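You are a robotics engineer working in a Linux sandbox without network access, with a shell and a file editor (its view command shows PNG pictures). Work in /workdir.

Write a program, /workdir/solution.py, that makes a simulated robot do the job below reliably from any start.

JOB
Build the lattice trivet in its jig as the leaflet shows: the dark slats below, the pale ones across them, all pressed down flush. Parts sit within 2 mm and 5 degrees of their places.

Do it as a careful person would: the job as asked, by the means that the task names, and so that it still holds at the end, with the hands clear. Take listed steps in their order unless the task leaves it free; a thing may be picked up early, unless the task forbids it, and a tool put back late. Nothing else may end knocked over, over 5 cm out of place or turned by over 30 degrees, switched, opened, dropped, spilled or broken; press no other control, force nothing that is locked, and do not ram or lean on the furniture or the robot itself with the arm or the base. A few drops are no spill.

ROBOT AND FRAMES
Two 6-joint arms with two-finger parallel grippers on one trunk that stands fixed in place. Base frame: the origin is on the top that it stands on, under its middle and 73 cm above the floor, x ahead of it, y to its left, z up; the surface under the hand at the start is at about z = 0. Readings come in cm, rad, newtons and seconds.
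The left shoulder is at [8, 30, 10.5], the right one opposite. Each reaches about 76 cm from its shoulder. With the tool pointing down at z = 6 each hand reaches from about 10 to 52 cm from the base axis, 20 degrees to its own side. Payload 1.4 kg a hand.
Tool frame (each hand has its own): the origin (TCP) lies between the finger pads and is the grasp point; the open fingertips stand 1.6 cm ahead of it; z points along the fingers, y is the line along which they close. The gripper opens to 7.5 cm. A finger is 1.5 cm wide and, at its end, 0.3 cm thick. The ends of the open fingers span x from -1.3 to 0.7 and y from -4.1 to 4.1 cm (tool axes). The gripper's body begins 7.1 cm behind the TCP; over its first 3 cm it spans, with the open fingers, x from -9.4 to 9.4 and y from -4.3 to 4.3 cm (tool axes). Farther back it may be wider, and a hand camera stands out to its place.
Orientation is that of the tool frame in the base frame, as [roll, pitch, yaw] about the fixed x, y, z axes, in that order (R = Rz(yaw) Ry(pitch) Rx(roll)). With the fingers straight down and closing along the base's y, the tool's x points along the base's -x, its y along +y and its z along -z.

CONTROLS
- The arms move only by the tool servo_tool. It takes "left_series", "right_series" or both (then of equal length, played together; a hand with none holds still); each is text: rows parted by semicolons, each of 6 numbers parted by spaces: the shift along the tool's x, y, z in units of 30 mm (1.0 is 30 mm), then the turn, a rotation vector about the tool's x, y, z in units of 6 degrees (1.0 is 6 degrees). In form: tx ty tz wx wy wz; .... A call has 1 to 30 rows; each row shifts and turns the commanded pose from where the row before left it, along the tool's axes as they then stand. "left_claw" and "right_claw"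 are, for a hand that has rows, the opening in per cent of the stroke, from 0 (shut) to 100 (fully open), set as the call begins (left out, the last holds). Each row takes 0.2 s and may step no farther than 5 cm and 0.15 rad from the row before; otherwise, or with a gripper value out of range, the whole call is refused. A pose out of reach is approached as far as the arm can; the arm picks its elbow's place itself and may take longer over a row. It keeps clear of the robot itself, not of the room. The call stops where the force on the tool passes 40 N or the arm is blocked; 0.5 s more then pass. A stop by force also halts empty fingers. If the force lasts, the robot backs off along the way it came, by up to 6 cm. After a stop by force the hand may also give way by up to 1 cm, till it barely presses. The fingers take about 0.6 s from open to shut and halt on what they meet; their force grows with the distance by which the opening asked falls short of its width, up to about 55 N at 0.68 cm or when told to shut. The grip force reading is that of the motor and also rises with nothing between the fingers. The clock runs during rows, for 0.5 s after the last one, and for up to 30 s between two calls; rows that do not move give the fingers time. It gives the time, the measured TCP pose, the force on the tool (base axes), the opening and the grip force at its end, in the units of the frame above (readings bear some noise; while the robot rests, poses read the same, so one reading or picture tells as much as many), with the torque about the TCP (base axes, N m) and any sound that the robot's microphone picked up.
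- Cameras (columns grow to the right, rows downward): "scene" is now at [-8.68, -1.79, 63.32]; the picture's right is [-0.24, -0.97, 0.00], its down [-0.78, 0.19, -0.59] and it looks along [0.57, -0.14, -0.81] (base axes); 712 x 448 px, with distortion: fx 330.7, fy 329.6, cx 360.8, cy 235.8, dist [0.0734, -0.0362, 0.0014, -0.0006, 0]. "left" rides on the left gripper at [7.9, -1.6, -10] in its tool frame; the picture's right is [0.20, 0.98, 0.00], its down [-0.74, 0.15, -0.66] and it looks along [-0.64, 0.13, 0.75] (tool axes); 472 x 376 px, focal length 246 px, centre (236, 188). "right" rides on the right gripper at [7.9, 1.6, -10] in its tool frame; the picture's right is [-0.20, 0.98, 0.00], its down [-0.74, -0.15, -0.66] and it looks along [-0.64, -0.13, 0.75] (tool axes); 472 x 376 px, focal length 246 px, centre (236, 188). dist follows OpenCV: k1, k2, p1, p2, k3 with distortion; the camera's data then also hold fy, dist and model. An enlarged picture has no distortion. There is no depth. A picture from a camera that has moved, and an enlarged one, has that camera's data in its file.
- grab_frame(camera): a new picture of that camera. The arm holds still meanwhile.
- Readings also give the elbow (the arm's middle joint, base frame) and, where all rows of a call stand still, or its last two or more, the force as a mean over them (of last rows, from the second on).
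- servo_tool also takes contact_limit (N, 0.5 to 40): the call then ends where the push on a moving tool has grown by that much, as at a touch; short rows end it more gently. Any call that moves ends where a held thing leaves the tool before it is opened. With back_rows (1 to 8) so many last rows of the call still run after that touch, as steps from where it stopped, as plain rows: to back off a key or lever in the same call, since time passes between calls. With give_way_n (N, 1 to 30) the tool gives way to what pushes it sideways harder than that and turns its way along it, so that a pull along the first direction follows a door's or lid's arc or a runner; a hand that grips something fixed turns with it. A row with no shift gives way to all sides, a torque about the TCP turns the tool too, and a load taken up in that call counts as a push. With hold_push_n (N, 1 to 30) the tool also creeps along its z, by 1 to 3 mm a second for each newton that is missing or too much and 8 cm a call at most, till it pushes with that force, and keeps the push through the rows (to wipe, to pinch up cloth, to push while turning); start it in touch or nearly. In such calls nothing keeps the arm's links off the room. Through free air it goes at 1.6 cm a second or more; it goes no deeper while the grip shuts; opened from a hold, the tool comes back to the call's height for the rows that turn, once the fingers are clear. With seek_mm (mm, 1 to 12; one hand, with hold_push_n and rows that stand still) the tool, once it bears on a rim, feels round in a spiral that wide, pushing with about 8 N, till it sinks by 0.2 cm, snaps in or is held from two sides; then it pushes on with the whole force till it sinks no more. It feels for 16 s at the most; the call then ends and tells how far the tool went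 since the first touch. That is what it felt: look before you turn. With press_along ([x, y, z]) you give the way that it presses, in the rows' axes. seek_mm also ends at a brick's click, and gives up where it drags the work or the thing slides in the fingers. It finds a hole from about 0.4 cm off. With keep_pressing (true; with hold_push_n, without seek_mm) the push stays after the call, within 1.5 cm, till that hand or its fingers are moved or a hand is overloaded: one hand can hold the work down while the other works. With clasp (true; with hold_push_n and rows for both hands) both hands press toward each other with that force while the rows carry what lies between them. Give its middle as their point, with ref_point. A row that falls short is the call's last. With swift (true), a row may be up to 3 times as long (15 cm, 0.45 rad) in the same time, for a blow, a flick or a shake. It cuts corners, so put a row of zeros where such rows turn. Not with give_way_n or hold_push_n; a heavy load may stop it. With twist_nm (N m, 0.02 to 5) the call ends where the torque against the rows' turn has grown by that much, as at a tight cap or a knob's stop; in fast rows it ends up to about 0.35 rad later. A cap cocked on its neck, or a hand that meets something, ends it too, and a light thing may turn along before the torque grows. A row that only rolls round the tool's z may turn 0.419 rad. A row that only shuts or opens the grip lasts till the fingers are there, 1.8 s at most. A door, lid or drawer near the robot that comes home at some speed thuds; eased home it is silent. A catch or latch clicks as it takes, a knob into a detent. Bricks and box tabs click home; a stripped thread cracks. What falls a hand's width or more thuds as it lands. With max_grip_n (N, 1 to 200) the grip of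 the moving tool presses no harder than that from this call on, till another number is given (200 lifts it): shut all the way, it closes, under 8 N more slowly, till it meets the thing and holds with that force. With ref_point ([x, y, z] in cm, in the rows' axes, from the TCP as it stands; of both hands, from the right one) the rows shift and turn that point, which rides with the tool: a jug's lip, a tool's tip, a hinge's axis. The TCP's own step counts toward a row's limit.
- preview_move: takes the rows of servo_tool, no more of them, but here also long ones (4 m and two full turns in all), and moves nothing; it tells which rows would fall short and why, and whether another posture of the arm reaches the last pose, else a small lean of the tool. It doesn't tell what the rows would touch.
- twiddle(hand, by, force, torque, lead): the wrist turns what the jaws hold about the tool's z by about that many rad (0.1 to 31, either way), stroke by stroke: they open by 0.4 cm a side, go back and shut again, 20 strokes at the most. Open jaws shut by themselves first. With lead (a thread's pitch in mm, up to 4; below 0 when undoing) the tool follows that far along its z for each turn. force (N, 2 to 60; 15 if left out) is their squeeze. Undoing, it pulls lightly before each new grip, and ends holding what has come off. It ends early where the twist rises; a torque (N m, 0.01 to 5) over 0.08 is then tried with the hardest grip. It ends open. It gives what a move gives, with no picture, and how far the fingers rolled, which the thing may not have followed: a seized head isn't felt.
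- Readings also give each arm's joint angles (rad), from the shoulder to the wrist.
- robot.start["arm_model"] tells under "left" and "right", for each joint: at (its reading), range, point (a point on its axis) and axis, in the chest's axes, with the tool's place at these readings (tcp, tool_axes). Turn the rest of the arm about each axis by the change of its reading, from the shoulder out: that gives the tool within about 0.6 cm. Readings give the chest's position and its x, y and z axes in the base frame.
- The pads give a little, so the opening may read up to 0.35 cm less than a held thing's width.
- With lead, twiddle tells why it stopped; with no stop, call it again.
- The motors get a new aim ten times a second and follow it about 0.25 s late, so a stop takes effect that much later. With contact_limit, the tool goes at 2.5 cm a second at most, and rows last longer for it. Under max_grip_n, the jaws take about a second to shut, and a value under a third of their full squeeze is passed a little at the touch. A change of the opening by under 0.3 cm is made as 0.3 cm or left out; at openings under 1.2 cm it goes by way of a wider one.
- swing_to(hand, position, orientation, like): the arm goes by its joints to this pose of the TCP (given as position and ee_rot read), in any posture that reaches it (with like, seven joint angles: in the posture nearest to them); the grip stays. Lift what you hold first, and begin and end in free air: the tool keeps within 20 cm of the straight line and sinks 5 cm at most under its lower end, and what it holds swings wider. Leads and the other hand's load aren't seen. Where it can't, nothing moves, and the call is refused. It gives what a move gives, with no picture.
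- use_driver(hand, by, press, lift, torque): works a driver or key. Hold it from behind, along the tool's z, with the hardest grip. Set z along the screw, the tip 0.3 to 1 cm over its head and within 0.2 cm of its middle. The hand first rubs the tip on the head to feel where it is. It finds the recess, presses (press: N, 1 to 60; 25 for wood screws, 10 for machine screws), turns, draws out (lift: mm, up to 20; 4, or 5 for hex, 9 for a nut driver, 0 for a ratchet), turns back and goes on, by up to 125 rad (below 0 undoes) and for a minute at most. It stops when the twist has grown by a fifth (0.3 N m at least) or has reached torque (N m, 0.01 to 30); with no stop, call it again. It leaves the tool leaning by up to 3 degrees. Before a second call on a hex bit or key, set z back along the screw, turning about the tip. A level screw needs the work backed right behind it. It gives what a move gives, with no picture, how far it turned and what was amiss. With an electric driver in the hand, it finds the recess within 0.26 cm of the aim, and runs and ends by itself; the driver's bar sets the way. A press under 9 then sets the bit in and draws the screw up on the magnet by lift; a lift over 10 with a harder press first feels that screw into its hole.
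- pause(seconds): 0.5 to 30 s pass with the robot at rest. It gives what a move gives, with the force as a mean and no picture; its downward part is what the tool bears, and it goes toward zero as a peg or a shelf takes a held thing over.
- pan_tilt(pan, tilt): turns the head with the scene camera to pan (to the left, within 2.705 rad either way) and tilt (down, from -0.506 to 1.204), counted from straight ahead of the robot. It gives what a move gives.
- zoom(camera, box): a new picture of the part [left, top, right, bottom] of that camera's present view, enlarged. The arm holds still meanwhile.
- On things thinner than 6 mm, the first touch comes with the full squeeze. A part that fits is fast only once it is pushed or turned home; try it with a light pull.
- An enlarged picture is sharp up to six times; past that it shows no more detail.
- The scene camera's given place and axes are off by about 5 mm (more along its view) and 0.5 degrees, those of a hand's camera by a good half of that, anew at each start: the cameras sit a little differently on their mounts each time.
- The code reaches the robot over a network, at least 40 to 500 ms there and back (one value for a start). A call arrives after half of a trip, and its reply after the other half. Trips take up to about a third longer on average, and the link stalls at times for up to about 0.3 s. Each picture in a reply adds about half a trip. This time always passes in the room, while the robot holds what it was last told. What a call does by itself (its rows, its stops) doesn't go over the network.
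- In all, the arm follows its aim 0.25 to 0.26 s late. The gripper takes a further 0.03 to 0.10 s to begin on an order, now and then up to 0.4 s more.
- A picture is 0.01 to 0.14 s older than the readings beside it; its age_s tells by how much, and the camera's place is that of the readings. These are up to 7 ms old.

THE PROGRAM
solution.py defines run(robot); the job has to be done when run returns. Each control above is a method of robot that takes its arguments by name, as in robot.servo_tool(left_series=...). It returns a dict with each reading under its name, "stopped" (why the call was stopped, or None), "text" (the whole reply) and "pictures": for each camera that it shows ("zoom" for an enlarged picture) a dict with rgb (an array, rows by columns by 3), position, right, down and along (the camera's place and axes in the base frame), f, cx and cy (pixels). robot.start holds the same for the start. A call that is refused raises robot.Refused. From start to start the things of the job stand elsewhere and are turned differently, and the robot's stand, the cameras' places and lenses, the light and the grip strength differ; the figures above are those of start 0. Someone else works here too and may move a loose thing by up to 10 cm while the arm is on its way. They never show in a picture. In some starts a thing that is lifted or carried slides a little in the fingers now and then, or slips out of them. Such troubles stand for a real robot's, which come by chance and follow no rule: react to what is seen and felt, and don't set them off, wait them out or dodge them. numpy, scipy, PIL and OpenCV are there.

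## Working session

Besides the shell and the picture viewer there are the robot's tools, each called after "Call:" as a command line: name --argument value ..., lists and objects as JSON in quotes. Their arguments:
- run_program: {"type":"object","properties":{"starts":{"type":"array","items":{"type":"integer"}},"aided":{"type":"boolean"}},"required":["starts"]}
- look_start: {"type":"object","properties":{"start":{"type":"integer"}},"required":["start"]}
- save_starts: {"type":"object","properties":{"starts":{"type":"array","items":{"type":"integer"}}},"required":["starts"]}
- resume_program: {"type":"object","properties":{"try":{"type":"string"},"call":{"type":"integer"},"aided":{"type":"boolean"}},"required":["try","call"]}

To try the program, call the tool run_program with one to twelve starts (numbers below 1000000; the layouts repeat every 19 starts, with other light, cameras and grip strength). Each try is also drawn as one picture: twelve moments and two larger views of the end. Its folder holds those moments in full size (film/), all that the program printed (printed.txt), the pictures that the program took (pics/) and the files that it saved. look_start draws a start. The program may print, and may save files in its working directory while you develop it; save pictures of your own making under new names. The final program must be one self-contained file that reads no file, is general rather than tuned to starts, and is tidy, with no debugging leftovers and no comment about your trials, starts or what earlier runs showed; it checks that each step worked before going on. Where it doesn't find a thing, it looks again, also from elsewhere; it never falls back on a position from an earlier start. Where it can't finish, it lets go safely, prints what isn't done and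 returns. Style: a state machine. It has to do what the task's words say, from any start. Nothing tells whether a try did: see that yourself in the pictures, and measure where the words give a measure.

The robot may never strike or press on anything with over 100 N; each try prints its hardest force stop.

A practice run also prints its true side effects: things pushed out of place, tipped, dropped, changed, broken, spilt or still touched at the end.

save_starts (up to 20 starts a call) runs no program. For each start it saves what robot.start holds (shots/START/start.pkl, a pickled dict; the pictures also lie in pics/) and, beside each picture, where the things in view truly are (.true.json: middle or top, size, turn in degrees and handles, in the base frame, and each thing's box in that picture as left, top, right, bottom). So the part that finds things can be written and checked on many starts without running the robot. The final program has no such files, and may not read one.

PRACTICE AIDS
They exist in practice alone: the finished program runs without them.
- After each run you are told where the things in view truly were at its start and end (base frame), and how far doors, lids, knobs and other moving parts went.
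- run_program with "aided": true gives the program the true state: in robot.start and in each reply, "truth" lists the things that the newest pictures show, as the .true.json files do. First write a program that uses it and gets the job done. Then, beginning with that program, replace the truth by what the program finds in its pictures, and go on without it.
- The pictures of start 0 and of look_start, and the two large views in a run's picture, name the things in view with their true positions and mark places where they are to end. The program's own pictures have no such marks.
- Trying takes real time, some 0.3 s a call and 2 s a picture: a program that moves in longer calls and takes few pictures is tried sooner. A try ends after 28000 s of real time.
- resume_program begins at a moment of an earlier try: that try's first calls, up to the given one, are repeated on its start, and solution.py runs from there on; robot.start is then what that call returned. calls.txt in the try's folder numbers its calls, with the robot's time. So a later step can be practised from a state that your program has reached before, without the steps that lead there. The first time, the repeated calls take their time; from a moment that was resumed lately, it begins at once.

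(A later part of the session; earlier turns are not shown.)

View /workdir/runs/002_start1/pics/000_scene.png

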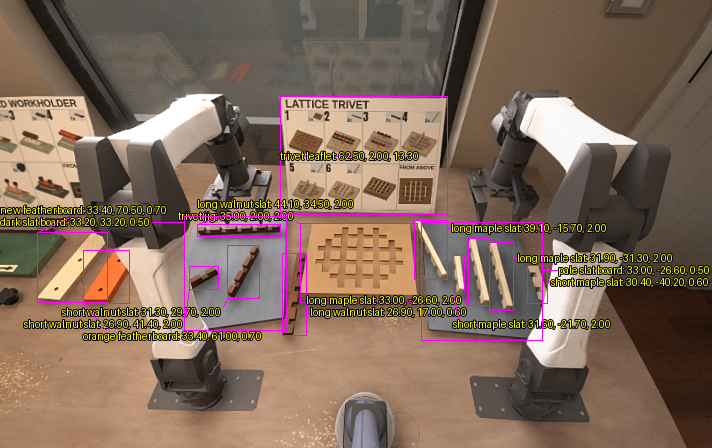

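```bash
cd /workdir; python3 -c "
import json
for s in range(19):
    d=json.load(open(f'shots/{s}/pics/000_scene.true.json'))
    print('---',s)
    for t in d['things']:
        print('  %-22s'%t['name'],t['centre'],t['size'],'yaw',t['yaw'],'tilt',t['tilt'],t['foot_top_z'], {k:v for k,v in t.items() if k not in ('name','centre','size','yaw','tilt','foot_top_z','box')} or '')
"
```

```text
--- 0
  trivet jig             [42.2, -8.3, 2.0] [26.0, 21.0, 3.9] yaw 83.0 tilt 0 [0.0, 3.9] 
  long walnut slat       [36.0, 27.0, 2.0] [21.0, 1.2, 2.2] yaw -9.0 tilt 0 [0.9, 3.1] 
  long walnut slat       [37.2, 13.4, 2.0] [21.0, 1.2, 2.2] yaw 168.0 tilt 0 [0.9, 3.1] 
  short walnut slat      [38.5, 21.3, 2.0] [13.5, 1.2, 2.2] yaw -23.0 tilt 0 [0.9, 3.1] 
  short walnut slat      [44.1, 33.9, 2.0] [13.5, 1.2, 2.2] yaw 144.0 tilt 0 [0.9, 3.1] 
  long maple slat        [33.2, -22.8, 1.1] [17.5, 1.2, 2.2] yaw 173.0 tilt 180 [0.0, 2.2] 
  long maple slat        [40.1, -38.6, 2.0] [17.5, 1.2, 2.2] yaw 1.0 tilt 0 [0.9, 3.1] 
  long maple slat        [47.1, -44.2, 2.0] [17.5, 1.2, 2.2] yaw 0.0 tilt 0 [0.9, 3.1] 
  short maple slat       [38.5, -33.8, 2.0] [9.5, 1.2, 2.2] yaw -1.0 tilt 0 [0.9, 3.1] 
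  short maple slat       [42.0, -52.2, 1.8] [9.5, 1.2, 2.2] yaw -152.0 tilt 15 [0.0, 3.5] 
  dark slat board        [37.6, 23.8, 0.5] [25.0, 31.0, 0.9] yaw -97.0 tilt 0 [0.0, 0.9] 
  pale slat board        [40.1, -38.6, 0.5] [25.0, 31.0, 0.9] yaw -90.0 tilt 0 [0.0, 0.9] 
  orange featherboard    [38.4, 51.0, 0.7] [19.8, 5.4, 1.4] yaw 1.0 tilt 0 [0.0, 1.4] 
  new featherboard       [38.4, 60.5, 0.7] [19.8, 5.4, 1.4] yaw -4.0 tilt 0 [0.0, 1.4] 
  trivet leaflet         [67.3, -7.4, 13.3] [42.0, 19.3, 26.5] yaw -90.0 tilt 0 [0.0, 26.5] 
--- 1
  trivet jig             [35.0, 2.0, 2.0] [26.0, 21.0, 3.9] yaw -90.0 tilt 0 [0.0, 3.9] 
  long walnut slat       [44.1, 34.5, 2.0] [21.0, 1.2, 2.2] yaw -85.0 tilt 0 [0.9, 3.1] 
  long walnut slat       [26.9, 17.0, 0.6] [21.0, 1.2, 2.2] yaw 1.0 tilt 90 [0.0, 1.2] 
  short walnut slat      [31.3, 29.7, 2.0] [13.5, 1.2, 2.2] yaw -11.0 tilt 0 [0.9, 3.1] 
  short walnut slat      [26.9, 41.4, 2.0] [13.5, 1.2, 2.2] yaw 131.0 tilt 0 [0.9, 3.1] 
  long maple slat        [39.1, -15.7, 2.0] [17.5, 1.2, 2.2] yaw -164.0 tilt 0 [0.9, 3.1] 
  long maple slat        [33.0, -26.6, 2.0] [17.5, 1.2, 2.2] yaw -2.0 tilt 0 [0.9, 3.1] 
  long maple slat        [31.9, -31.3, 2.0] [17.5, 1.2, 2.2] yaw -3.0 tilt 0 [0.9, 3.1] 
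  short maple slat       [31.6, -21.7, 2.0] [9.5, 1.2, 2.2] yaw -4.0 tilt 0 [0.9, 3.1] 
  short maple slat       [30.4, -40.2, 0.6] [9.5, 1.2, 2.2] yaw 176.0 tilt 90 [0.0, 1.2] 
  dark slat board        [33.2, 33.2, 0.5] [25.0, 31.0, 0.9] yaw -80.0 tilt 0 [0.0, 0.9] 
  pale slat board        [33.0, -26.6, 0.5] [25.0, 31.0, 0.9] yaw -93.0 tilt 0 [0.0, 0.9] 
  orange featherboard    [33.4, 61.0, 0.7] [19.8, 5.4, 1.4] yaw 1.0 tilt 0 [0.0, 1.4] 
  trivet leaflet         [62.5, 2.0, 13.3] [42.0, 19.3, 26.5] yaw -90.0 tilt 0 [0.0, 26.5] 
  new featherboard       [33.4, 70.5, 0.7] [19.8, 5.4, 1.4] yaw -4.0 tilt 0 [0.0, 1.4] 
--- 2
  trivet jig             [35.5, 11.3, 2.0] [26.0, 21.0, 3.9] yaw -76.0 tilt 0 [0.0, 3.9] 
  long walnut slat       [40.6, 46.8, 2.0] [21.0, 1.2, 2.2] yaw 11.0 tilt 0 [0.9, 3.1] 
  long walnut slat       [37.2, 33.7, 2.0] [21.0, 1.2, 2.2] yaw -7.0 tilt 0 [0.9, 3.1] 
  short walnut slat      [39.2, 37.0, 2.0] [13.5, 1.2, 2.2] yaw 166.0 tilt 0 [0.9, 3.1] 
  short walnut slat      [36.2, 56.9, 0.6] [13.5, 1.2, 2.2] yaw -6.0 tilt 90 [0.0, 1.2] 
  long maple slat        [40.3, -9.5, 2.0] [17.5, 1.2, 2.2] yaw 0.0 tilt 0 [0.9, 3.1] 
  long maple slat        [39.1, -19.1, 2.0] [17.5, 1.2, 2.2] yaw -1.0 tilt 0 [0.9, 3.1] 
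  long maple slat        [38.2, -23.9, 2.0] [17.5, 1.2, 2.2] yaw -2.0 tilt 0 [0.9, 3.1] 
  short maple slat       [37.7, -14.2, 2.0] [9.5, 1.2, 2.2] yaw -3.0 tilt 0 [0.9, 3.1] 
  short maple slat       [36.7, -32.1, 1.9] [9.5, 1.2, 2.2] yaw -140.0 tilt 13 [0.0, 3.8] 
  pale slat board        [39.1, -19.1, 0.5] [25.0, 31.0, 0.9] yaw -92.0 tilt 0 [0.0, 0.9] 
  dark slat board        [39.2, 42.2, 0.5] [25.0, 31.0, 0.9] yaw -97.0 tilt 0 [0.0, 0.9] 
  trivet leaflet         [67.5, 12.0, 13.3] [42.0, 19.3, 26.5] yaw -90.0 tilt 0 [0.0, 26.5] 
  orange featherboard    [38.4, 71.0, 0.7] [19.8, 5.4, 1.4] yaw 1.0 tilt 0 [0.0, 1.4] 
--- 3
  trivet jig             [34.5, -7.1, 2.0] [26.0, 21.0, 3.9] yaw 92.0 tilt 0 [0.0, 3.9] 
  long walnut slat       [32.9, 24.9, 2.0] [21.0, 1.2, 2.2] yaw 1.0 tilt 0 [0.9, 3.1] 
  long walnut slat       [32.3, 19.6, 2.0] [21.0, 1.2, 2.2] yaw -169.0 tilt 0 [0.9, 3.1] 
  short walnut slat      [45.0, 33.1, 2.0] [13.5, 1.2, 2.2] yaw -88.0 tilt 0 [0.9, 3.1] 
  short walnut slat      [33.9, 30.5, 2.0] [13.5, 1.2, 2.2] yaw -16.0 tilt 0 [0.9, 3.1] 
  long maple slat        [40.7, -26.6, 2.0] [17.5, 1.2, 2.2] yaw 1.0 tilt 0 [0.9, 3.1] 
  long maple slat        [39.7, -36.2, 2.0] [17.5, 1.2, 2.2] yaw 0.0 tilt 0 [0.9, 3.1] 
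  long maple slat        [33.8, -41.1, 2.0] [17.5, 1.2, 2.2] yaw 0.0 tilt 0 [0.9, 3.1] 
  short maple slat       [38.2, -31.4, 2.0] [9.5, 1.2, 2.2] yaw -2.0 tilt 0 [0.9, 3.1] 
  short maple slat       [40.5, -49.0, 2.0] [9.5, 1.2, 2.2] yaw -85.0 tilt 11 [0.0, 4.0] 
  pale slat board        [39.7, -36.2, 0.5] [25.0, 31.0, 0.9] yaw -91.0 tilt 0 [0.0, 0.9] 
  dark slat board        [35.1, 22.0, 0.5] [25.0, 31.0, 0.9] yaw -87.0 tilt 0 [0.0, 0.9] 
  orange featherboard    [38.4, 51.0, 0.7] [19.8, 5.4, 1.4] yaw 1.0 tilt 0 [0.0, 1.4] 
  new featherboard       [38.4, 60.5, 0.7] [19.8, 5.4, 1.4] yaw -4.0 tilt 0 [0.0, 1.4] 
  trivet leaflet         [66.7, -6.0, 13.3] [42.0, 19.3, 26.5] yaw -90.0 tilt 0 [0.0, 26.5] 
  black star knob        [28.5, 70.5, 1.4] [4.3, 3.8, 2.7] yaw 90.0 tilt 0 [0.0, 2.7] 
--- 4
  trivet jig             [38.0, 4.1, 2.0] [26.0, 21.0, 3.9] yaw -90.0 tilt 0 [0.0, 3.9] 
  long walnut slat       [36.7, 36.3, 2.0] [21.0, 1.2, 2.2] yaw -2.0 tilt 0 [0.9, 3.1] 
  long walnut slat       [47.1, 26.7, 2.0] [21.0, 1.2, 2.2] yaw -4.0 tilt 0 [0.9, 3.1] 
  short walnut slat      [32.3, 26.8, 2.0] [13.5, 1.2, 2.2] yaw -104.0 tilt 0 [0.9, 3.1] 
  short walnut slat      [47.7, 30.6, 2.0] [13.5, 1.2, 2.2] yaw 2.0 tilt 0 [0.9, 3.1] 
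  long maple slat        [38.3, -16.8, 2.0] [17.5, 1.2, 2.2] yaw 6.0 tilt 0 [0.9, 3.1] 
  long maple slat        [38.1, -27.7, 2.0] [17.5, 1.2, 2.2] yaw -1.0 tilt 0 [0.9, 3.1] 
  long maple slat        [37.2, -32.4, 2.0] [17.5, 1.2, 2.2] yaw -2.0 tilt 0 [0.9, 3.1] 
  short maple slat       [38.0, -23.1, 2.0] [9.5, 1.2, 2.2] yaw -3.0 tilt 0 [0.9, 3.1] 
  short maple slat       [32.9, -39.2, 2.0] [9.5, 1.2, 2.2] yaw -151.0 tilt 0 [0.9, 3.1] 
  dark slat board        [38.6, 33.3, 0.5] [25.0, 31.0, 0.9] yaw -90.0 tilt 0 [0.0, 0.9] 
  pale slat board        [38.1, -27.7, 0.5] [25.0, 31.0, 0.9] yaw -92.0 tilt 0 [0.0, 0.9] 
  orange featherboard    [38.4, 61.0, 0.7] [19.8, 5.4, 1.4] yaw 1.0 tilt 0 [0.0, 1.4] 
  trivet leaflet         [66.0, 1.2, 13.3] [42.0, 19.3, 26.5] yaw -92.0 tilt 0 [0.0, 26.5] 
  new featherboard       [38.4, 70.5, 0.7] [19.8, 5.4, 1.4] yaw -4.0 tilt 0 [0.0, 1.4] 
--- 5
  trivet jig             [40.0, -3.0, 2.0] [26.0, 21.0, 3.9] yaw -90.0 tilt 0 [0.0, 3.9] 
  long walnut slat       [35.8, 29.5, 2.0] [21.0, 1.2, 2.2] yaw 179.0 tilt 0 [0.9, 3.1] 
  long walnut slat       [36.0, 16.8, 2.0] [21.0, 1.2, 2.2] yaw -162.0 tilt 0 [0.9, 3.1] 
  short walnut slat      [49.2, 30.0, 2.0] [13.5, 1.2, 2.2] yaw 97.0 tilt 0 [0.9, 3.1] 
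  short walnut slat      [39.1, 34.2, 2.0] [13.5, 1.2, 2.2] yaw 170.0 tilt 0 [0.9, 3.1] 
  long maple slat        [41.3, -22.7, 2.0] [17.5, 1.2, 2.2] yaw 1.0 tilt 0 [0.9, 3.1] 
  long maple slat        [40.4, -32.3, 2.0] [17.5, 1.2, 2.2] yaw 0.0 tilt 0 [0.9, 3.1] 
  long maple slat        [39.5, -37.1, 2.0] [17.5, 1.2, 2.2] yaw -1.0 tilt 0 [0.9, 3.1] 
  short maple slat       [36.1, -27.6, 2.0] [9.5, 1.2, 2.2] yaw -168.0 tilt 0 [0.9, 3.1] 
  short maple slat       [42.9, -44.0, 2.0] [9.5, 1.2, 2.2] yaw -165.0 tilt 0 [0.9, 3.1] 
  dark slat board        [38.7, 28.8, 0.5] [25.0, 31.0, 0.9] yaw -88.0 tilt 0 [0.0, 0.9] 
  pale slat board        [40.4, -32.3, 0.5] [25.0, 31.0, 0.9] yaw -91.0 tilt 0 [0.0, 0.9] 
  orange featherboard    [38.4, 56.0, 0.7] [19.8, 5.4, 1.4] yaw 1.0 tilt 0 [0.0, 1.4] 
  new featherboard       [38.4, 65.5, 0.7] [19.8, 5.4, 1.4] yaw -4.0 tilt 0 [0.0, 1.4] 
  trivet leaflet         [68.2, -3.6, 13.3] [42.0, 19.3, 26.5] yaw -90.0 tilt 0 [0.0, 26.5] 
--- 6
  trivet jig             [21.8, -4.9, 2.0] [26.0, 21.0, 3.9] yaw -20.0 tilt 0 [0.0, 3.9] 
  long walnut slat       [27.5, 30.5, 2.0] [21.0, 1.2, 2.2] yaw -2.0 tilt 0 [0.9, 3.1] 
  long walnut slat       [23.5, 16.2, 2.0] [21.0, 1.2, 2.2] yaw 174.0 tilt 0 [0.9, 3.1] 
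  short walnut slat      [29.5, 24.5, 2.0] [13.5, 1.2, 2.2] yaw 2.0 tilt 0 [0.9, 3.1] 
  short walnut slat      [32.2, 39.7, 2.0] [13.5, 1.2, 2.2] yaw 71.0 tilt 0 [0.9, 3.1] 
  long maple slat        [30.5, -24.1, 2.0] [17.5, 1.2, 2.2] yaw 3.0 tilt 0 [0.9, 3.1] 
  long maple slat        [37.3, -32.1, 2.0] [17.5, 1.2, 2.2] yaw 6.0 tilt 0 [0.9, 3.1] 
  long maple slat        [22.7, -37.5, 2.0] [17.5, 1.2, 2.2] yaw -177.0 tilt 0 [0.9, 3.1] 
  short maple slat       [28.7, -47.1, 1.9] [9.5, 1.2, 2.2] yaw 109.0 tilt 10 [0.0, 3.7] 
  short maple slat       [36.4, -45.7, 2.0] [9.5, 1.2, 2.2] yaw 145.0 tilt 0 [0.9, 3.1] 
  dark slat board        [29.5, 27.5, 0.5] [25.0, 31.0, 0.9] yaw -90.0 tilt 0 [0.0, 0.9] 
  pale slat board        [29.9, -33.7, 0.5] [25.0, 31.0, 0.9] yaw -89.0 tilt 0 [0.0, 0.9] 
  orange featherboard    [28.4, 56.0, 0.7] [19.8, 5.4, 1.4] yaw 1.0 tilt 0 [0.0, 1.4] 
  trivet leaflet         [57.4, -3.5, 13.3] [42.0, 19.3, 26.5] yaw -91.0 tilt 0 [0.0, 26.5] 
  new featherboard       [28.4, 65.5, 0.7] [19.8, 5.4, 1.4] yaw -4.0 tilt 0 [0.0, 1.4] 
--- 7
  trivet jig             [33.5, 11.6, 2.0] [26.0, 21.0, 3.9] yaw 23.0 tilt 0 [0.0, 3.9] 
  long walnut slat       [32.1, 54.0, 2.0] [21.0, 1.2, 2.2] yaw 57.0 tilt 0 [0.9, 3.1] 
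  long walnut slat       [38.5, 33.8, 2.0] [21.0, 1.2, 2.2] yaw 0.0 tilt 0 [0.9, 3.1] 
  short walnut slat      [32.5, 38.5, 2.0] [13.5, 1.2, 2.2] yaw 1.0 tilt 0 [0.9, 3.1] 
  short walnut slat      [46.5, 53.2, 2.0] [13.5, 1.2, 2.2] yaw -14.0 tilt 0 [0.9, 3.1] 
  long maple slat        [36.6, -7.6, 2.0] [17.5, 1.2, 2.2] yaw 175.0 tilt 0 [0.9, 3.1] 
  long maple slat        [39.5, -18.5, 2.0] [17.5, 1.2, 2.2] yaw 1.0 tilt 0 [0.9, 3.1] 
  long maple slat        [38.7, -23.3, 2.0] [17.5, 1.2, 2.2] yaw 0.0 tilt 0 [0.9, 3.1] 
  short maple slat       [37.9, -13.7, 2.0] [9.5, 1.2, 2.2] yaw -1.0 tilt 0 [0.9, 3.1] 
  short maple slat       [31.6, -31.8, 1.1] [9.5, 1.2, 2.2] yaw 0.0 tilt 0 [0.0, 2.2] 
  pale slat board        [39.5, -18.5, 0.5] [25.0, 31.0, 0.9] yaw -90.0 tilt 0 [0.0, 0.9] 
  dark slat board        [39.5, 42.5, 0.5] [25.0, 31.0, 0.9] yaw -90.0 tilt 0 [0.0, 0.9] 
  trivet leaflet         [67.5, 12.7, 13.3] [42.0, 19.3, 26.5] yaw -92.0 tilt 0 [0.0, 26.5] 
  orange featherboard    [38.4, 71.0, 0.7] [19.8, 5.4, 1.4] yaw 1.0 tilt 0 [0.0, 1.4] 
--- 8
  trivet jig             [40.0, 2.0, 2.0] [26.0, 21.0, 3.9] yaw -90.0 tilt 0 [0.0, 3.9] 
  long walnut slat       [41.3, 33.6, 2.0] [21.0, 1.2, 2.2] yaw -176.0 tilt 0 [0.9, 3.1] 
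  long walnut slat       [46.3, 17.8, 0.6] [21.0, 1.2, 2.2] yaw -172.0 tilt 90 [0.0, 1.2] 
  short walnut slat      [38.8, 28.7, 2.0] [13.5, 1.2, 2.2] yaw 9.0 tilt 0 [0.9, 3.1] 
  short walnut slat      [34.4, 42.2, 2.0] [13.5, 1.2, 2.2] yaw -133.0 tilt 0 [0.9, 3.1] 
  long maple slat        [47.3, -22.2, 2.0] [17.5, 1.2, 2.2] yaw -88.0 tilt 0 [0.9, 3.1] 
  long maple slat        [33.8, -28.1, 2.0] [17.5, 1.2, 2.2] yaw -170.0 tilt 0 [0.9, 3.1] 
  long maple slat        [38.2, -33.3, 2.0] [17.5, 1.2, 2.2] yaw -1.0 tilt 0 [0.9, 3.1] 
  short maple slat       [33.9, -20.5, 2.0] [9.5, 1.2, 2.2] yaw 15.0 tilt 0 [0.9, 3.1] 
  short maple slat       [43.4, -44.1, 0.6] [9.5, 1.2, 2.2] yaw 0.0 tilt 90 [0.0, 1.2] 
  dark slat board        [38.4, 31.7, 0.5] [25.0, 31.0, 0.9] yaw -83.0 tilt 0 [0.0, 0.9] 
  pale slat board        [39.1, -28.6, 0.5] [25.0, 31.0, 0.9] yaw -91.0 tilt 0 [0.0, 0.9] 
  orange featherboard    [38.4, 61.0, 0.7] [19.8, 5.4, 1.4] yaw 1.0 tilt 0 [0.0, 1.4] 
  trivet leaflet         [67.9, 2.9, 13.3] [42.0, 19.3, 26.5] yaw -89.0 tilt 0 [0.0, 26.5] 
  new featherboard       [38.4, 70.5, 0.7] [19.8, 5.4, 1.4] yaw -4.0 tilt 0 [0.0, 1.4] 
--- 9
  trivet jig             [34.2, 5.6, 2.0] [26.0, 21.0, 3.9] yaw -80.0 tilt 0 [0.0, 3.9] 
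  long walnut slat       [31.5, 40.8, 2.0] [21.0, 1.2, 2.2] yaw -178.0 tilt 0 [0.9, 3.1] 
  long walnut slat       [32.9, 26.8, 2.0] [21.0, 1.2, 2.2] yaw 3.0 tilt 0 [0.9, 3.1] 
  short walnut slat      [33.6, 32.6, 2.0] [13.5, 1.2, 2.2] yaw 5.0 tilt 0 [0.9, 3.1] 
  short walnut slat      [27.0, 36.5, 2.0] [13.5, 1.2, 2.2] yaw -1.0 tilt 0 [0.9, 3.1] 
  long maple slat        [35.3, -13.9, 2.0] [17.5, 1.2, 2.2] yaw 2.0 tilt 0 [0.9, 3.1] 
  long maple slat        [34.5, -23.5, 2.0] [17.5, 1.2, 2.2] yaw 1.0 tilt 0 [0.9, 3.1] 
  long maple slat        [32.2, -28.7, 2.0] [17.5, 1.2, 2.2] yaw -4.0 tilt 0 [0.9, 3.1] 
  short maple slat       [37.3, -18.0, 2.0] [9.5, 1.2, 2.2] yaw 16.0 tilt 0 [0.9, 3.1] 
  short maple slat       [40.2, -38.8, 1.1] [9.5, 1.2, 2.2] yaw 166.0 tilt 180 [0.0, 2.2] 
  dark slat board        [33.5, 35.6, 0.5] [25.0, 31.0, 0.9] yaw -87.0 tilt 0 [0.0, 0.9] 
  pale slat board        [34.5, -23.5, 0.5] [25.0, 31.0, 0.9] yaw -90.0 tilt 0 [0.0, 0.9] 
  trivet leaflet         [62.5, 7.0, 13.3] [42.0, 19.3, 26.5] yaw -90.0 tilt 0 [0.0, 26.5] 
  orange featherboard    [33.4, 66.0, 0.7] [19.8, 5.4, 1.4] yaw 1.0 tilt 0 [0.0, 1.4] 
--- 10
  trivet jig             [32.3, 1.9, 2.0] [26.0, 21.0, 3.9] yaw -113.0 tilt 0 [0.0, 3.9] 
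  long walnut slat       [37.5, 35.5, 2.0] [21.0, 1.2, 2.2] yaw -2.0 tilt 0 [0.9, 3.1] 
  long walnut slat       [38.5, 23.8, 2.0] [21.0, 1.2, 2.2] yaw 0.0 tilt 0 [0.9, 3.1] 
  short walnut slat      [39.5, 29.5, 2.0] [13.5, 1.2, 2.2] yaw 2.0 tilt 0 [0.9, 3.1] 
  short walnut slat      [41.0, 44.5, 2.0] [13.5, 1.2, 2.2] yaw 177.0 tilt 0 [0.9, 3.1] 
  long maple slat        [40.3, -18.9, 2.0] [17.5, 1.2, 2.2] yaw 2.0 tilt 0 [0.9, 3.1] 
  long maple slat        [39.5, -28.5, 2.0] [17.5, 1.2, 2.2] yaw 1.0 tilt 0 [0.9, 3.1] 
  long maple slat        [35.0, -41.9, 1.9] [17.5, 1.2, 2.2] yaw -88.0 tilt 5 [0.0, 3.9] 
  short maple slat       [43.4, -23.6, 2.0] [9.5, 1.2, 2.2] yaw -14.0 tilt 0 [0.9, 3.1] 
  short maple slat       [42.3, -39.0, 2.0] [9.5, 1.2, 2.2] yaw 44.0 tilt 0 [0.9, 3.1] 
  dark slat board        [39.5, 32.5, 0.5] [25.0, 31.0, 0.9] yaw -90.0 tilt 0 [0.0, 0.9] 
  pale slat board        [39.5, -28.5, 0.5] [25.0, 31.0, 0.9] yaw -90.0 tilt 0 [0.0, 0.9] 
  orange featherboard    [38.4, 61.0, 0.7] [19.8, 5.4, 1.4] yaw 1.0 tilt 0 [0.0, 1.4] 
  trivet leaflet         [66.3, 3.6, 13.3] [42.0, 19.3, 26.5] yaw -90.0 tilt 0 [0.0, 26.5] 
  new featherboard       [38.4, 70.5, 0.7] [19.8, 5.4, 1.4] yaw -4.0 tilt 0 [0.0, 1.4] 
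--- 11
  trivet jig             [41.9, -3.7, 2.0] [26.0, 21.0, 3.9] yaw 100.0 tilt 0 [0.0, 3.9] 
  long walnut slat       [32.5, 26.6, 2.0] [21.0, 1.2, 2.2] yaw 0.0 tilt 0 [0.9, 3.1] 
  long walnut slat       [39.2, 17.7, 2.0] [21.0, 1.2, 2.2] yaw 2.0 tilt 0 [0.9, 3.1] 
  short walnut slat      [40.0, 23.4, 2.0] [13.5, 1.2, 2.2] yaw 4.0 tilt 0 [0.9, 3.1] 
  short walnut slat      [48.1, 34.5, 2.0] [13.5, 1.2, 2.2] yaw -6.0 tilt 0 [0.9, 3.1] 
  long maple slat        [37.9, -23.9, 2.0] [17.5, 1.2, 2.2] yaw 0.0 tilt 0 [0.9, 3.1] 
  long maple slat        [36.7, -33.4, 2.0] [17.5, 1.2, 2.2] yaw -1.0 tilt 0 [0.9, 3.1] 
  long maple slat        [35.7, -38.2, 2.0] [17.5, 1.2, 2.2] yaw -2.0 tilt 0 [0.9, 3.1] 
  short maple slat       [46.5, -27.8, 2.0] [9.5, 1.2, 2.2] yaw -178.0 tilt 0 [0.9, 3.1] 
  short maple slat       [40.0, -42.1, 2.0] [9.5, 1.2, 2.2] yaw -11.0 tilt 0 [0.9, 3.1] 
  dark slat board        [39.9, 26.4, 0.5] [25.0, 31.0, 0.9] yaw -88.0 tilt 0 [0.0, 0.9] 
  pale slat board        [36.7, -33.4, 0.5] [25.0, 31.0, 0.9] yaw -92.0 tilt 0 [0.0, 0.9] 
  orange featherboard    [38.4, 56.0, 0.7] [19.8, 5.4, 1.4] yaw 1.0 tilt 0 [0.0, 1.4] 
  new featherboard       [38.4, 65.5, 0.7] [19.8, 5.4, 1.4] yaw -4.0 tilt 0 [0.0, 1.4] 
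  trivet leaflet         [67.2, -2.4, 13.3] [42.0, 19.3, 26.5] yaw -90.0 tilt 0 [0.0, 26.5] 
--- 12
  trivet jig             [38.1, -0.8, 2.0] [26.0, 21.0, 3.9] yaw 180.0 tilt 0 [0.0, 3.9] 
  long walnut slat       [36.7, 33.2, 2.0] [21.0, 1.2, 2.2] yaw -9.0 tilt 0 [0.9, 3.1] 
  long walnut slat       [36.3, 21.4, 2.0] [21.0, 1.2, 2.2] yaw -7.0 tilt 0 [0.9, 3.1] 
  short walnut slat      [38.0, 27.0, 2.0] [13.5, 1.2, 2.2] yaw -5.0 tilt 0 [0.9, 3.1] 
  short walnut slat      [37.3, 40.2, 2.0] [13.5, 1.2, 2.2] yaw -170.0 tilt 0 [0.9, 3.1] 
  long maple slat        [36.3, -19.7, 2.0] [17.5, 1.2, 2.2] yaw 0.0 tilt 0 [0.9, 3.1] 
  long maple slat        [34.0, -41.2, 2.0] [17.5, 1.2, 2.2] yaw 3.0 tilt 0 [0.9, 3.1] 
  long maple slat        [34.1, -34.0, 2.0] [17.5, 1.2, 2.2] yaw -2.0 tilt 0 [0.9, 3.1] 
  short maple slat       [33.7, -24.4, 2.0] [9.5, 1.2, 2.2] yaw -3.0 tilt 0 [0.9, 3.1] 
  short maple slat       [37.7, -28.4, 2.0] [9.5, 1.2, 2.2] yaw 2.0 tilt 0 [0.9, 3.1] 
  dark slat board        [38.4, 29.9, 0.5] [25.0, 31.0, 0.9] yaw -97.0 tilt 0 [0.0, 0.9] 
  pale slat board        [35.1, -29.2, 0.5] [25.0, 31.0, 0.9] yaw -92.0 tilt 0 [0.0, 0.9] 
  orange featherboard    [38.4, 61.0, 0.7] [19.8, 5.4, 1.4] yaw 1.0 tilt 0 [0.0, 1.4] 
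  trivet leaflet         [66.8, 2.9, 13.3] [42.0, 19.3, 26.5] yaw -91.0 tilt 0 [0.0, 26.5] 
  new featherboard       [38.4, 70.5, 0.7] [19.8, 5.4, 1.4] yaw -4.0 tilt 0 [0.0, 1.4] 
--- 13
  trivet jig             [35.3, 7.2, 2.0] [26.0, 21.0, 3.9] yaw -84.0 tilt 0 [0.0, 3.9] 
  long walnut slat       [36.2, 47.0, 2.0] [21.0, 1.2, 2.2] yaw -170.0 tilt 0 [0.9, 3.1] 
  long walnut slat       [37.6, 33.3, 2.0] [21.0, 1.2, 2.2] yaw 177.0 tilt 0 [0.9, 3.1] 
  short walnut slat      [36.3, 37.3, 2.0] [13.5, 1.2, 2.2] yaw 4.0 tilt 0 [0.9, 3.1] 
  short walnut slat      [39.4, 25.3, 0.6] [13.5, 1.2, 2.2] yaw -180.0 tilt 90 [0.0, 1.2] 
  long maple slat        [38.3, -14.4, 2.0] [17.5, 1.2, 2.2] yaw 2.0 tilt 0 [0.9, 3.1] 
  long maple slat        [38.1, -20.7, 2.0] [17.5, 1.2, 2.2] yaw -20.0 tilt 0 [0.9, 3.1] 
  long maple slat        [32.5, -31.0, 2.0] [17.5, 1.2, 2.2] yaw 1.0 tilt 0 [0.9, 3.1] 
  short maple slat       [48.1, -9.5, 0.6] [9.5, 1.2, 2.2] yaw -177.0 tilt 90 [0.0, 1.2] 
  short maple slat       [44.4, -34.6, 2.0] [9.5, 1.2, 2.2] yaw -8.0 tilt 0 [0.9, 3.1] 
  pale slat board        [37.6, -24.0, 0.5] [25.0, 31.0, 0.9] yaw -90.0 tilt 0 [0.0, 0.9] 
  dark slat board        [36.2, 40.3, 0.5] [25.0, 31.0, 0.9] yaw -88.0 tilt 0 [0.0, 0.9] 
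  trivet leaflet         [67.0, 5.6, 13.3] [42.0, 19.3, 26.5] yaw -87.0 tilt 0 [0.0, 26.5] 
  orange featherboard    [38.4, 66.0, 0.7] [19.8, 5.4, 1.4] yaw 1.0 tilt 0 [0.0, 1.4] 
--- 14
  trivet jig             [40.0, -3.0, 2.0] [26.0, 21.0, 3.9] yaw -90.0 tilt 0 [0.0, 3.9] 
  long walnut slat       [36.8, 30.6, 2.0] [21.0, 1.2, 2.2] yaw -1.0 tilt 0 [0.9, 3.1] 
  long walnut slat       [38.1, 18.9, 2.0] [21.0, 1.2, 2.2] yaw 1.0 tilt 0 [0.9, 3.1] 
  short walnut slat      [38.9, 24.7, 2.0] [13.5, 1.2, 2.2] yaw 3.0 tilt 0 [0.9, 3.1] 
  short walnut slat      [33.1, 38.2, 2.0] [13.5, 1.2, 2.2] yaw -137.0 tilt 0 [0.9, 3.1] 
  long maple slat        [34.8, -19.8, 1.7] [17.5, 1.2, 2.2] yaw -177.0 tilt 13 [0.0, 3.4] 
  long maple slat        [36.0, -34.2, 2.0] [17.5, 1.2, 2.2] yaw -10.0 tilt 0 [0.9, 3.1] 
  long maple slat        [34.5, -42.5, 2.0] [17.5, 1.2, 2.2] yaw 172.0 tilt 0 [0.9, 3.1] 
  short maple slat       [48.4, -25.0, 2.0] [9.5, 1.2, 2.2] yaw 27.0 tilt 0 [0.9, 3.1] 
  short maple slat       [32.5, -45.5, 2.0] [9.5, 1.2, 2.2] yaw -14.0 tilt 0 [0.9, 3.1] 
  dark slat board        [38.9, 27.7, 0.5] [25.0, 31.0, 0.9] yaw -89.0 tilt 0 [0.0, 0.9] 
  pale slat board        [36.0, -34.2, 0.5] [25.0, 31.0, 0.9] yaw -101.0 tilt 0 [0.0, 0.9] 
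  orange featherboard    [38.4, 56.0, 0.7] [19.8, 5.4, 1.4] yaw 1.0 tilt 0 [0.0, 1.4] 
  trivet leaflet         [67.3, -3.9, 13.3] [42.0, 19.3, 26.5] yaw -90.0 tilt 0 [0.0, 26.5] 
  new featherboard       [38.4, 65.5, 0.7] [19.8, 5.4, 1.4] yaw -4.0 tilt 0 [0.0, 1.4] 
--- 15
  trivet jig             [37.6, 10.8, 2.0] [26.0, 21.0, 3.9] yaw -5.0 tilt 0 [0.0, 3.9] 
  long walnut slat       [36.4, 50.8, 1.9] [21.0, 1.2, 2.2] yaw 146.0 tilt 7 [0.0, 3.8] 
  long walnut slat       [30.7, 26.4, 2.0] [21.0, 1.2, 2.2] yaw 9.0 tilt 0 [0.9, 3.1] 
  short walnut slat      [28.8, 36.6, 2.0] [13.5, 1.2, 2.2] yaw 176.0 tilt 0 [0.9, 3.1] 
  short walnut slat      [43.7, 34.0, 2.0] [13.5, 1.2, 2.2] yaw -8.0 tilt 0 [0.9, 3.1] 
  long maple slat        [39.0, -9.9, 1.8] [17.5, 1.2, 2.2] yaw -150.0 tilt 9 [0.0, 3.7] 
  long maple slat        [34.5, -23.5, 2.0] [17.5, 1.2, 2.2] yaw 1.0 tilt 0 [0.9, 3.1] 
  long maple slat        [33.7, -28.3, 2.0] [17.5, 1.2, 2.2] yaw 0.0 tilt 0 [0.9, 3.1] 
  short maple slat       [32.9, -18.7, 2.0] [9.5, 1.2, 2.2] yaw -1.0 tilt 0 [0.9, 3.1] 
  short maple slat       [38.1, -36.6, 1.9] [9.5, 1.2, 2.2] yaw 82.0 tilt 10 [0.0, 3.8] 
  dark slat board        [35.1, 37.5, 0.5] [25.0, 31.0, 0.9] yaw -88.0 tilt 0 [0.0, 0.9] 
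  pale slat board        [34.5, -23.5, 0.5] [25.0, 31.0, 0.9] yaw -90.0 tilt 0 [0.0, 0.9] 
  trivet leaflet         [62.7, 8.1, 13.3] [42.0, 19.3, 26.5] yaw -90.0 tilt 0 [0.0, 26.5] 
  orange featherboard    [33.4, 66.0, 0.7] [19.8, 5.4, 1.4] yaw 1.0 tilt 0 [0.0, 1.4] 
--- 16
  trivet jig             [31.6, -5.8, 2.0] [26.0, 21.0, 3.9] yaw -15.0 tilt 0 [0.0, 3.9] 
  long walnut slat       [44.1, 21.9, 2.0] [21.0, 1.2, 2.2] yaw 176.0 tilt 0 [0.9, 3.1] 
  long walnut slat       [33.9, 13.5, 0.6] [21.0, 1.2, 2.2] yaw 172.0 tilt 90 [0.0, 1.2] 
  short walnut slat      [46.6, 35.8, 2.0] [13.5, 1.2, 2.2] yaw -27.0 tilt 0 [0.9, 3.1] 
  short walnut slat      [44.9, 29.1, 2.0] [13.5, 1.2, 2.2] yaw 177.0 tilt 0 [0.9, 3.1] 
  long maple slat        [39.1, -24.2, 2.0] [17.5, 1.2, 2.2] yaw 1.0 tilt 0 [0.9, 3.1] 
  long maple slat        [33.7, -33.9, 2.0] [17.5, 1.2, 2.2] yaw -178.0 tilt 0 [0.9, 3.1] 
  long maple slat        [37.1, -38.5, 2.0] [17.5, 1.2, 2.2] yaw -1.0 tilt 0 [0.9, 3.1] 
  short maple slat       [39.8, -29.3, 2.0] [9.5, 1.2, 2.2] yaw 17.0 tilt 0 [0.9, 3.1] 
  short maple slat       [44.6, -43.5, 2.0] [9.5, 1.2, 2.2] yaw -157.0 tilt 0 [0.9, 3.1] 
  dark slat board        [38.5, 28.9, 0.5] [25.0, 31.0, 0.9] yaw -89.0 tilt 0 [0.0, 0.9] 
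  pale slat board        [38.1, -33.8, 0.5] [25.0, 31.0, 0.9] yaw -91.0 tilt 0 [0.0, 0.9] 
  orange featherboard    [38.4, 56.0, 0.7] [19.8, 5.4, 1.4] yaw 1.0 tilt 0 [0.0, 1.4] 
  trivet leaflet         [66.6, -11.0, 13.3] [42.0, 19.3, 26.5] yaw -93.0 tilt 0 [0.0, 26.5] 
  new featherboard       [38.4, 65.5, 0.7] [19.8, 5.4, 1.4] yaw -4.0 tilt 0 [0.0, 1.4] 
--- 17
  trivet jig             [40.0, 12.0, 2.0] [26.0, 21.0, 3.9] yaw -90.0 tilt 0 [0.0, 3.9] 
  long walnut slat       [48.0, 55.1, 2.0] [21.0, 1.2, 2.2] yaw -123.0 tilt 6 [0.0, 4.0] 
  long walnut slat       [44.8, 32.7, 2.0] [21.0, 1.2, 2.2] yaw -3.0 tilt 0 [0.9, 3.1] 
  short walnut slat      [37.7, 41.7, 2.0] [13.5, 1.2, 2.2] yaw 178.0 tilt 0 [0.9, 3.1] 
  long maple slat        [34.3, -5.1, 0.6] [17.5, 1.2, 2.2] yaw 176.0 tilt 90 [0.0, 1.2] 
  long maple slat        [47.2, -18.4, 2.0] [17.5, 1.2, 2.2] yaw 1.0 tilt 0 [0.9, 3.1] 
  long maple slat        [39.6, -24.7, 2.0] [17.5, 1.2, 2.2] yaw 3.0 tilt 0 [0.9, 3.1] 
  short maple slat       [38.3, -15.2, 2.0] [9.5, 1.2, 2.2] yaw 2.0 tilt 0 [0.9, 3.1] 
  short maple slat       [41.4, -27.5, 2.0] [9.5, 1.2, 2.2] yaw 180.0 tilt 0 [0.9, 3.1] 
  pale slat board        [40.1, -19.9, 0.5] [25.0, 31.0, 0.9] yaw -87.0 tilt 0 [0.0, 0.9] 
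  dark slat board        [39.5, 42.5, 0.5] [25.0, 31.0, 0.9] yaw -90.0 tilt 0 [0.0, 0.9] 
  trivet leaflet         [68.0, 10.2, 13.3] [42.0, 19.3, 26.5] yaw -90.0 tilt 0 [0.0, 26.5] 
  orange featherboard    [38.4, 71.0, 0.7] [19.8, 5.4, 1.4] yaw 1.0 tilt 0 [0.0, 1.4] 
--- 18
  trivet jig             [31.1, 12.2, 2.0] [26.0, 21.0, 3.9] yaw -116.0 tilt 0 [0.0, 3.9] 
  long walnut slat       [27.5, 45.5, 2.0] [21.0, 1.2, 2.2] yaw -2.0 tilt 0 [0.9, 3.1] 
  long walnut slat       [28.5, 33.8, 2.0] [21.0, 1.2, 2.2] yaw 0.0 tilt 0 [0.9, 3.1] 
  short walnut slat      [36.7, 39.2, 2.0] [13.5, 1.2, 2.2] yaw 165.0 tilt 0 [0.9, 3.1] 
  short walnut slat      [33.5, 54.7, 2.0] [13.5, 1.2, 2.2] yaw -171.0 tilt 0 [0.9, 3.1] 
  long maple slat        [30.3, -8.9, 2.0] [17.5, 1.2, 2.2] yaw 2.0 tilt 0 [0.9, 3.1] 
  long maple slat        [25.4, -13.3, 2.0] [17.5, 1.2, 2.2] yaw -172.0 tilt 0 [0.9, 3.1] 
  long maple slat        [22.2, -22.9, 2.0] [17.5, 1.2, 2.2] yaw 174.0 tilt 0 [0.9, 3.1] 
  short maple slat       [38.7, -22.7, 2.0] [9.5, 1.2, 2.2] yaw 18.0 tilt 0 [0.9, 3.1] 
  short maple slat       [27.1, -28.1, 2.0] [9.5, 1.2, 2.2] yaw -2.0 tilt 0 [0.9, 3.1] 
  pale slat board        [29.5, -18.5, 0.5] [25.0, 31.0, 0.9] yaw -90.0 tilt 0 [0.0, 0.9] 
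  dark slat board        [29.5, 42.5, 0.5] [25.0, 31.0, 0.9] yaw -90.0 tilt 0 [0.0, 0.9] 
  trivet leaflet         [57.5, 12.0, 13.3] [42.0, 19.3, 26.5] yaw -90.0 tilt 0 [0.0, 26.5] 
  orange featherboard    [28.4, 71.0, 0.7] [19.8, 5.4, 1.4] yaw 1.0 tilt 0 [0.0, 1.4] 
```

```bash
cd /workdir; mkdir -p tmp; python3 -c "
import pickle,cv2,numpy as np
ims=[pickle.load(open(f'shots/{s}/start.pkl','rb'))['pictures']['scene']['rgb'] for s in range(19)]
for k in range(0,19,6):
    a=ims[k:k+6]
    while len(a)<6: a.append(np.zeros_like(a[0]))
    m=np.vstack([np.hstack(a[i:i+2]) for i in (0,2,4)])
    cv2.imwrite(f'tmp/m{k}.png',m[...,::-1])
"
```

```text
(no output)
```

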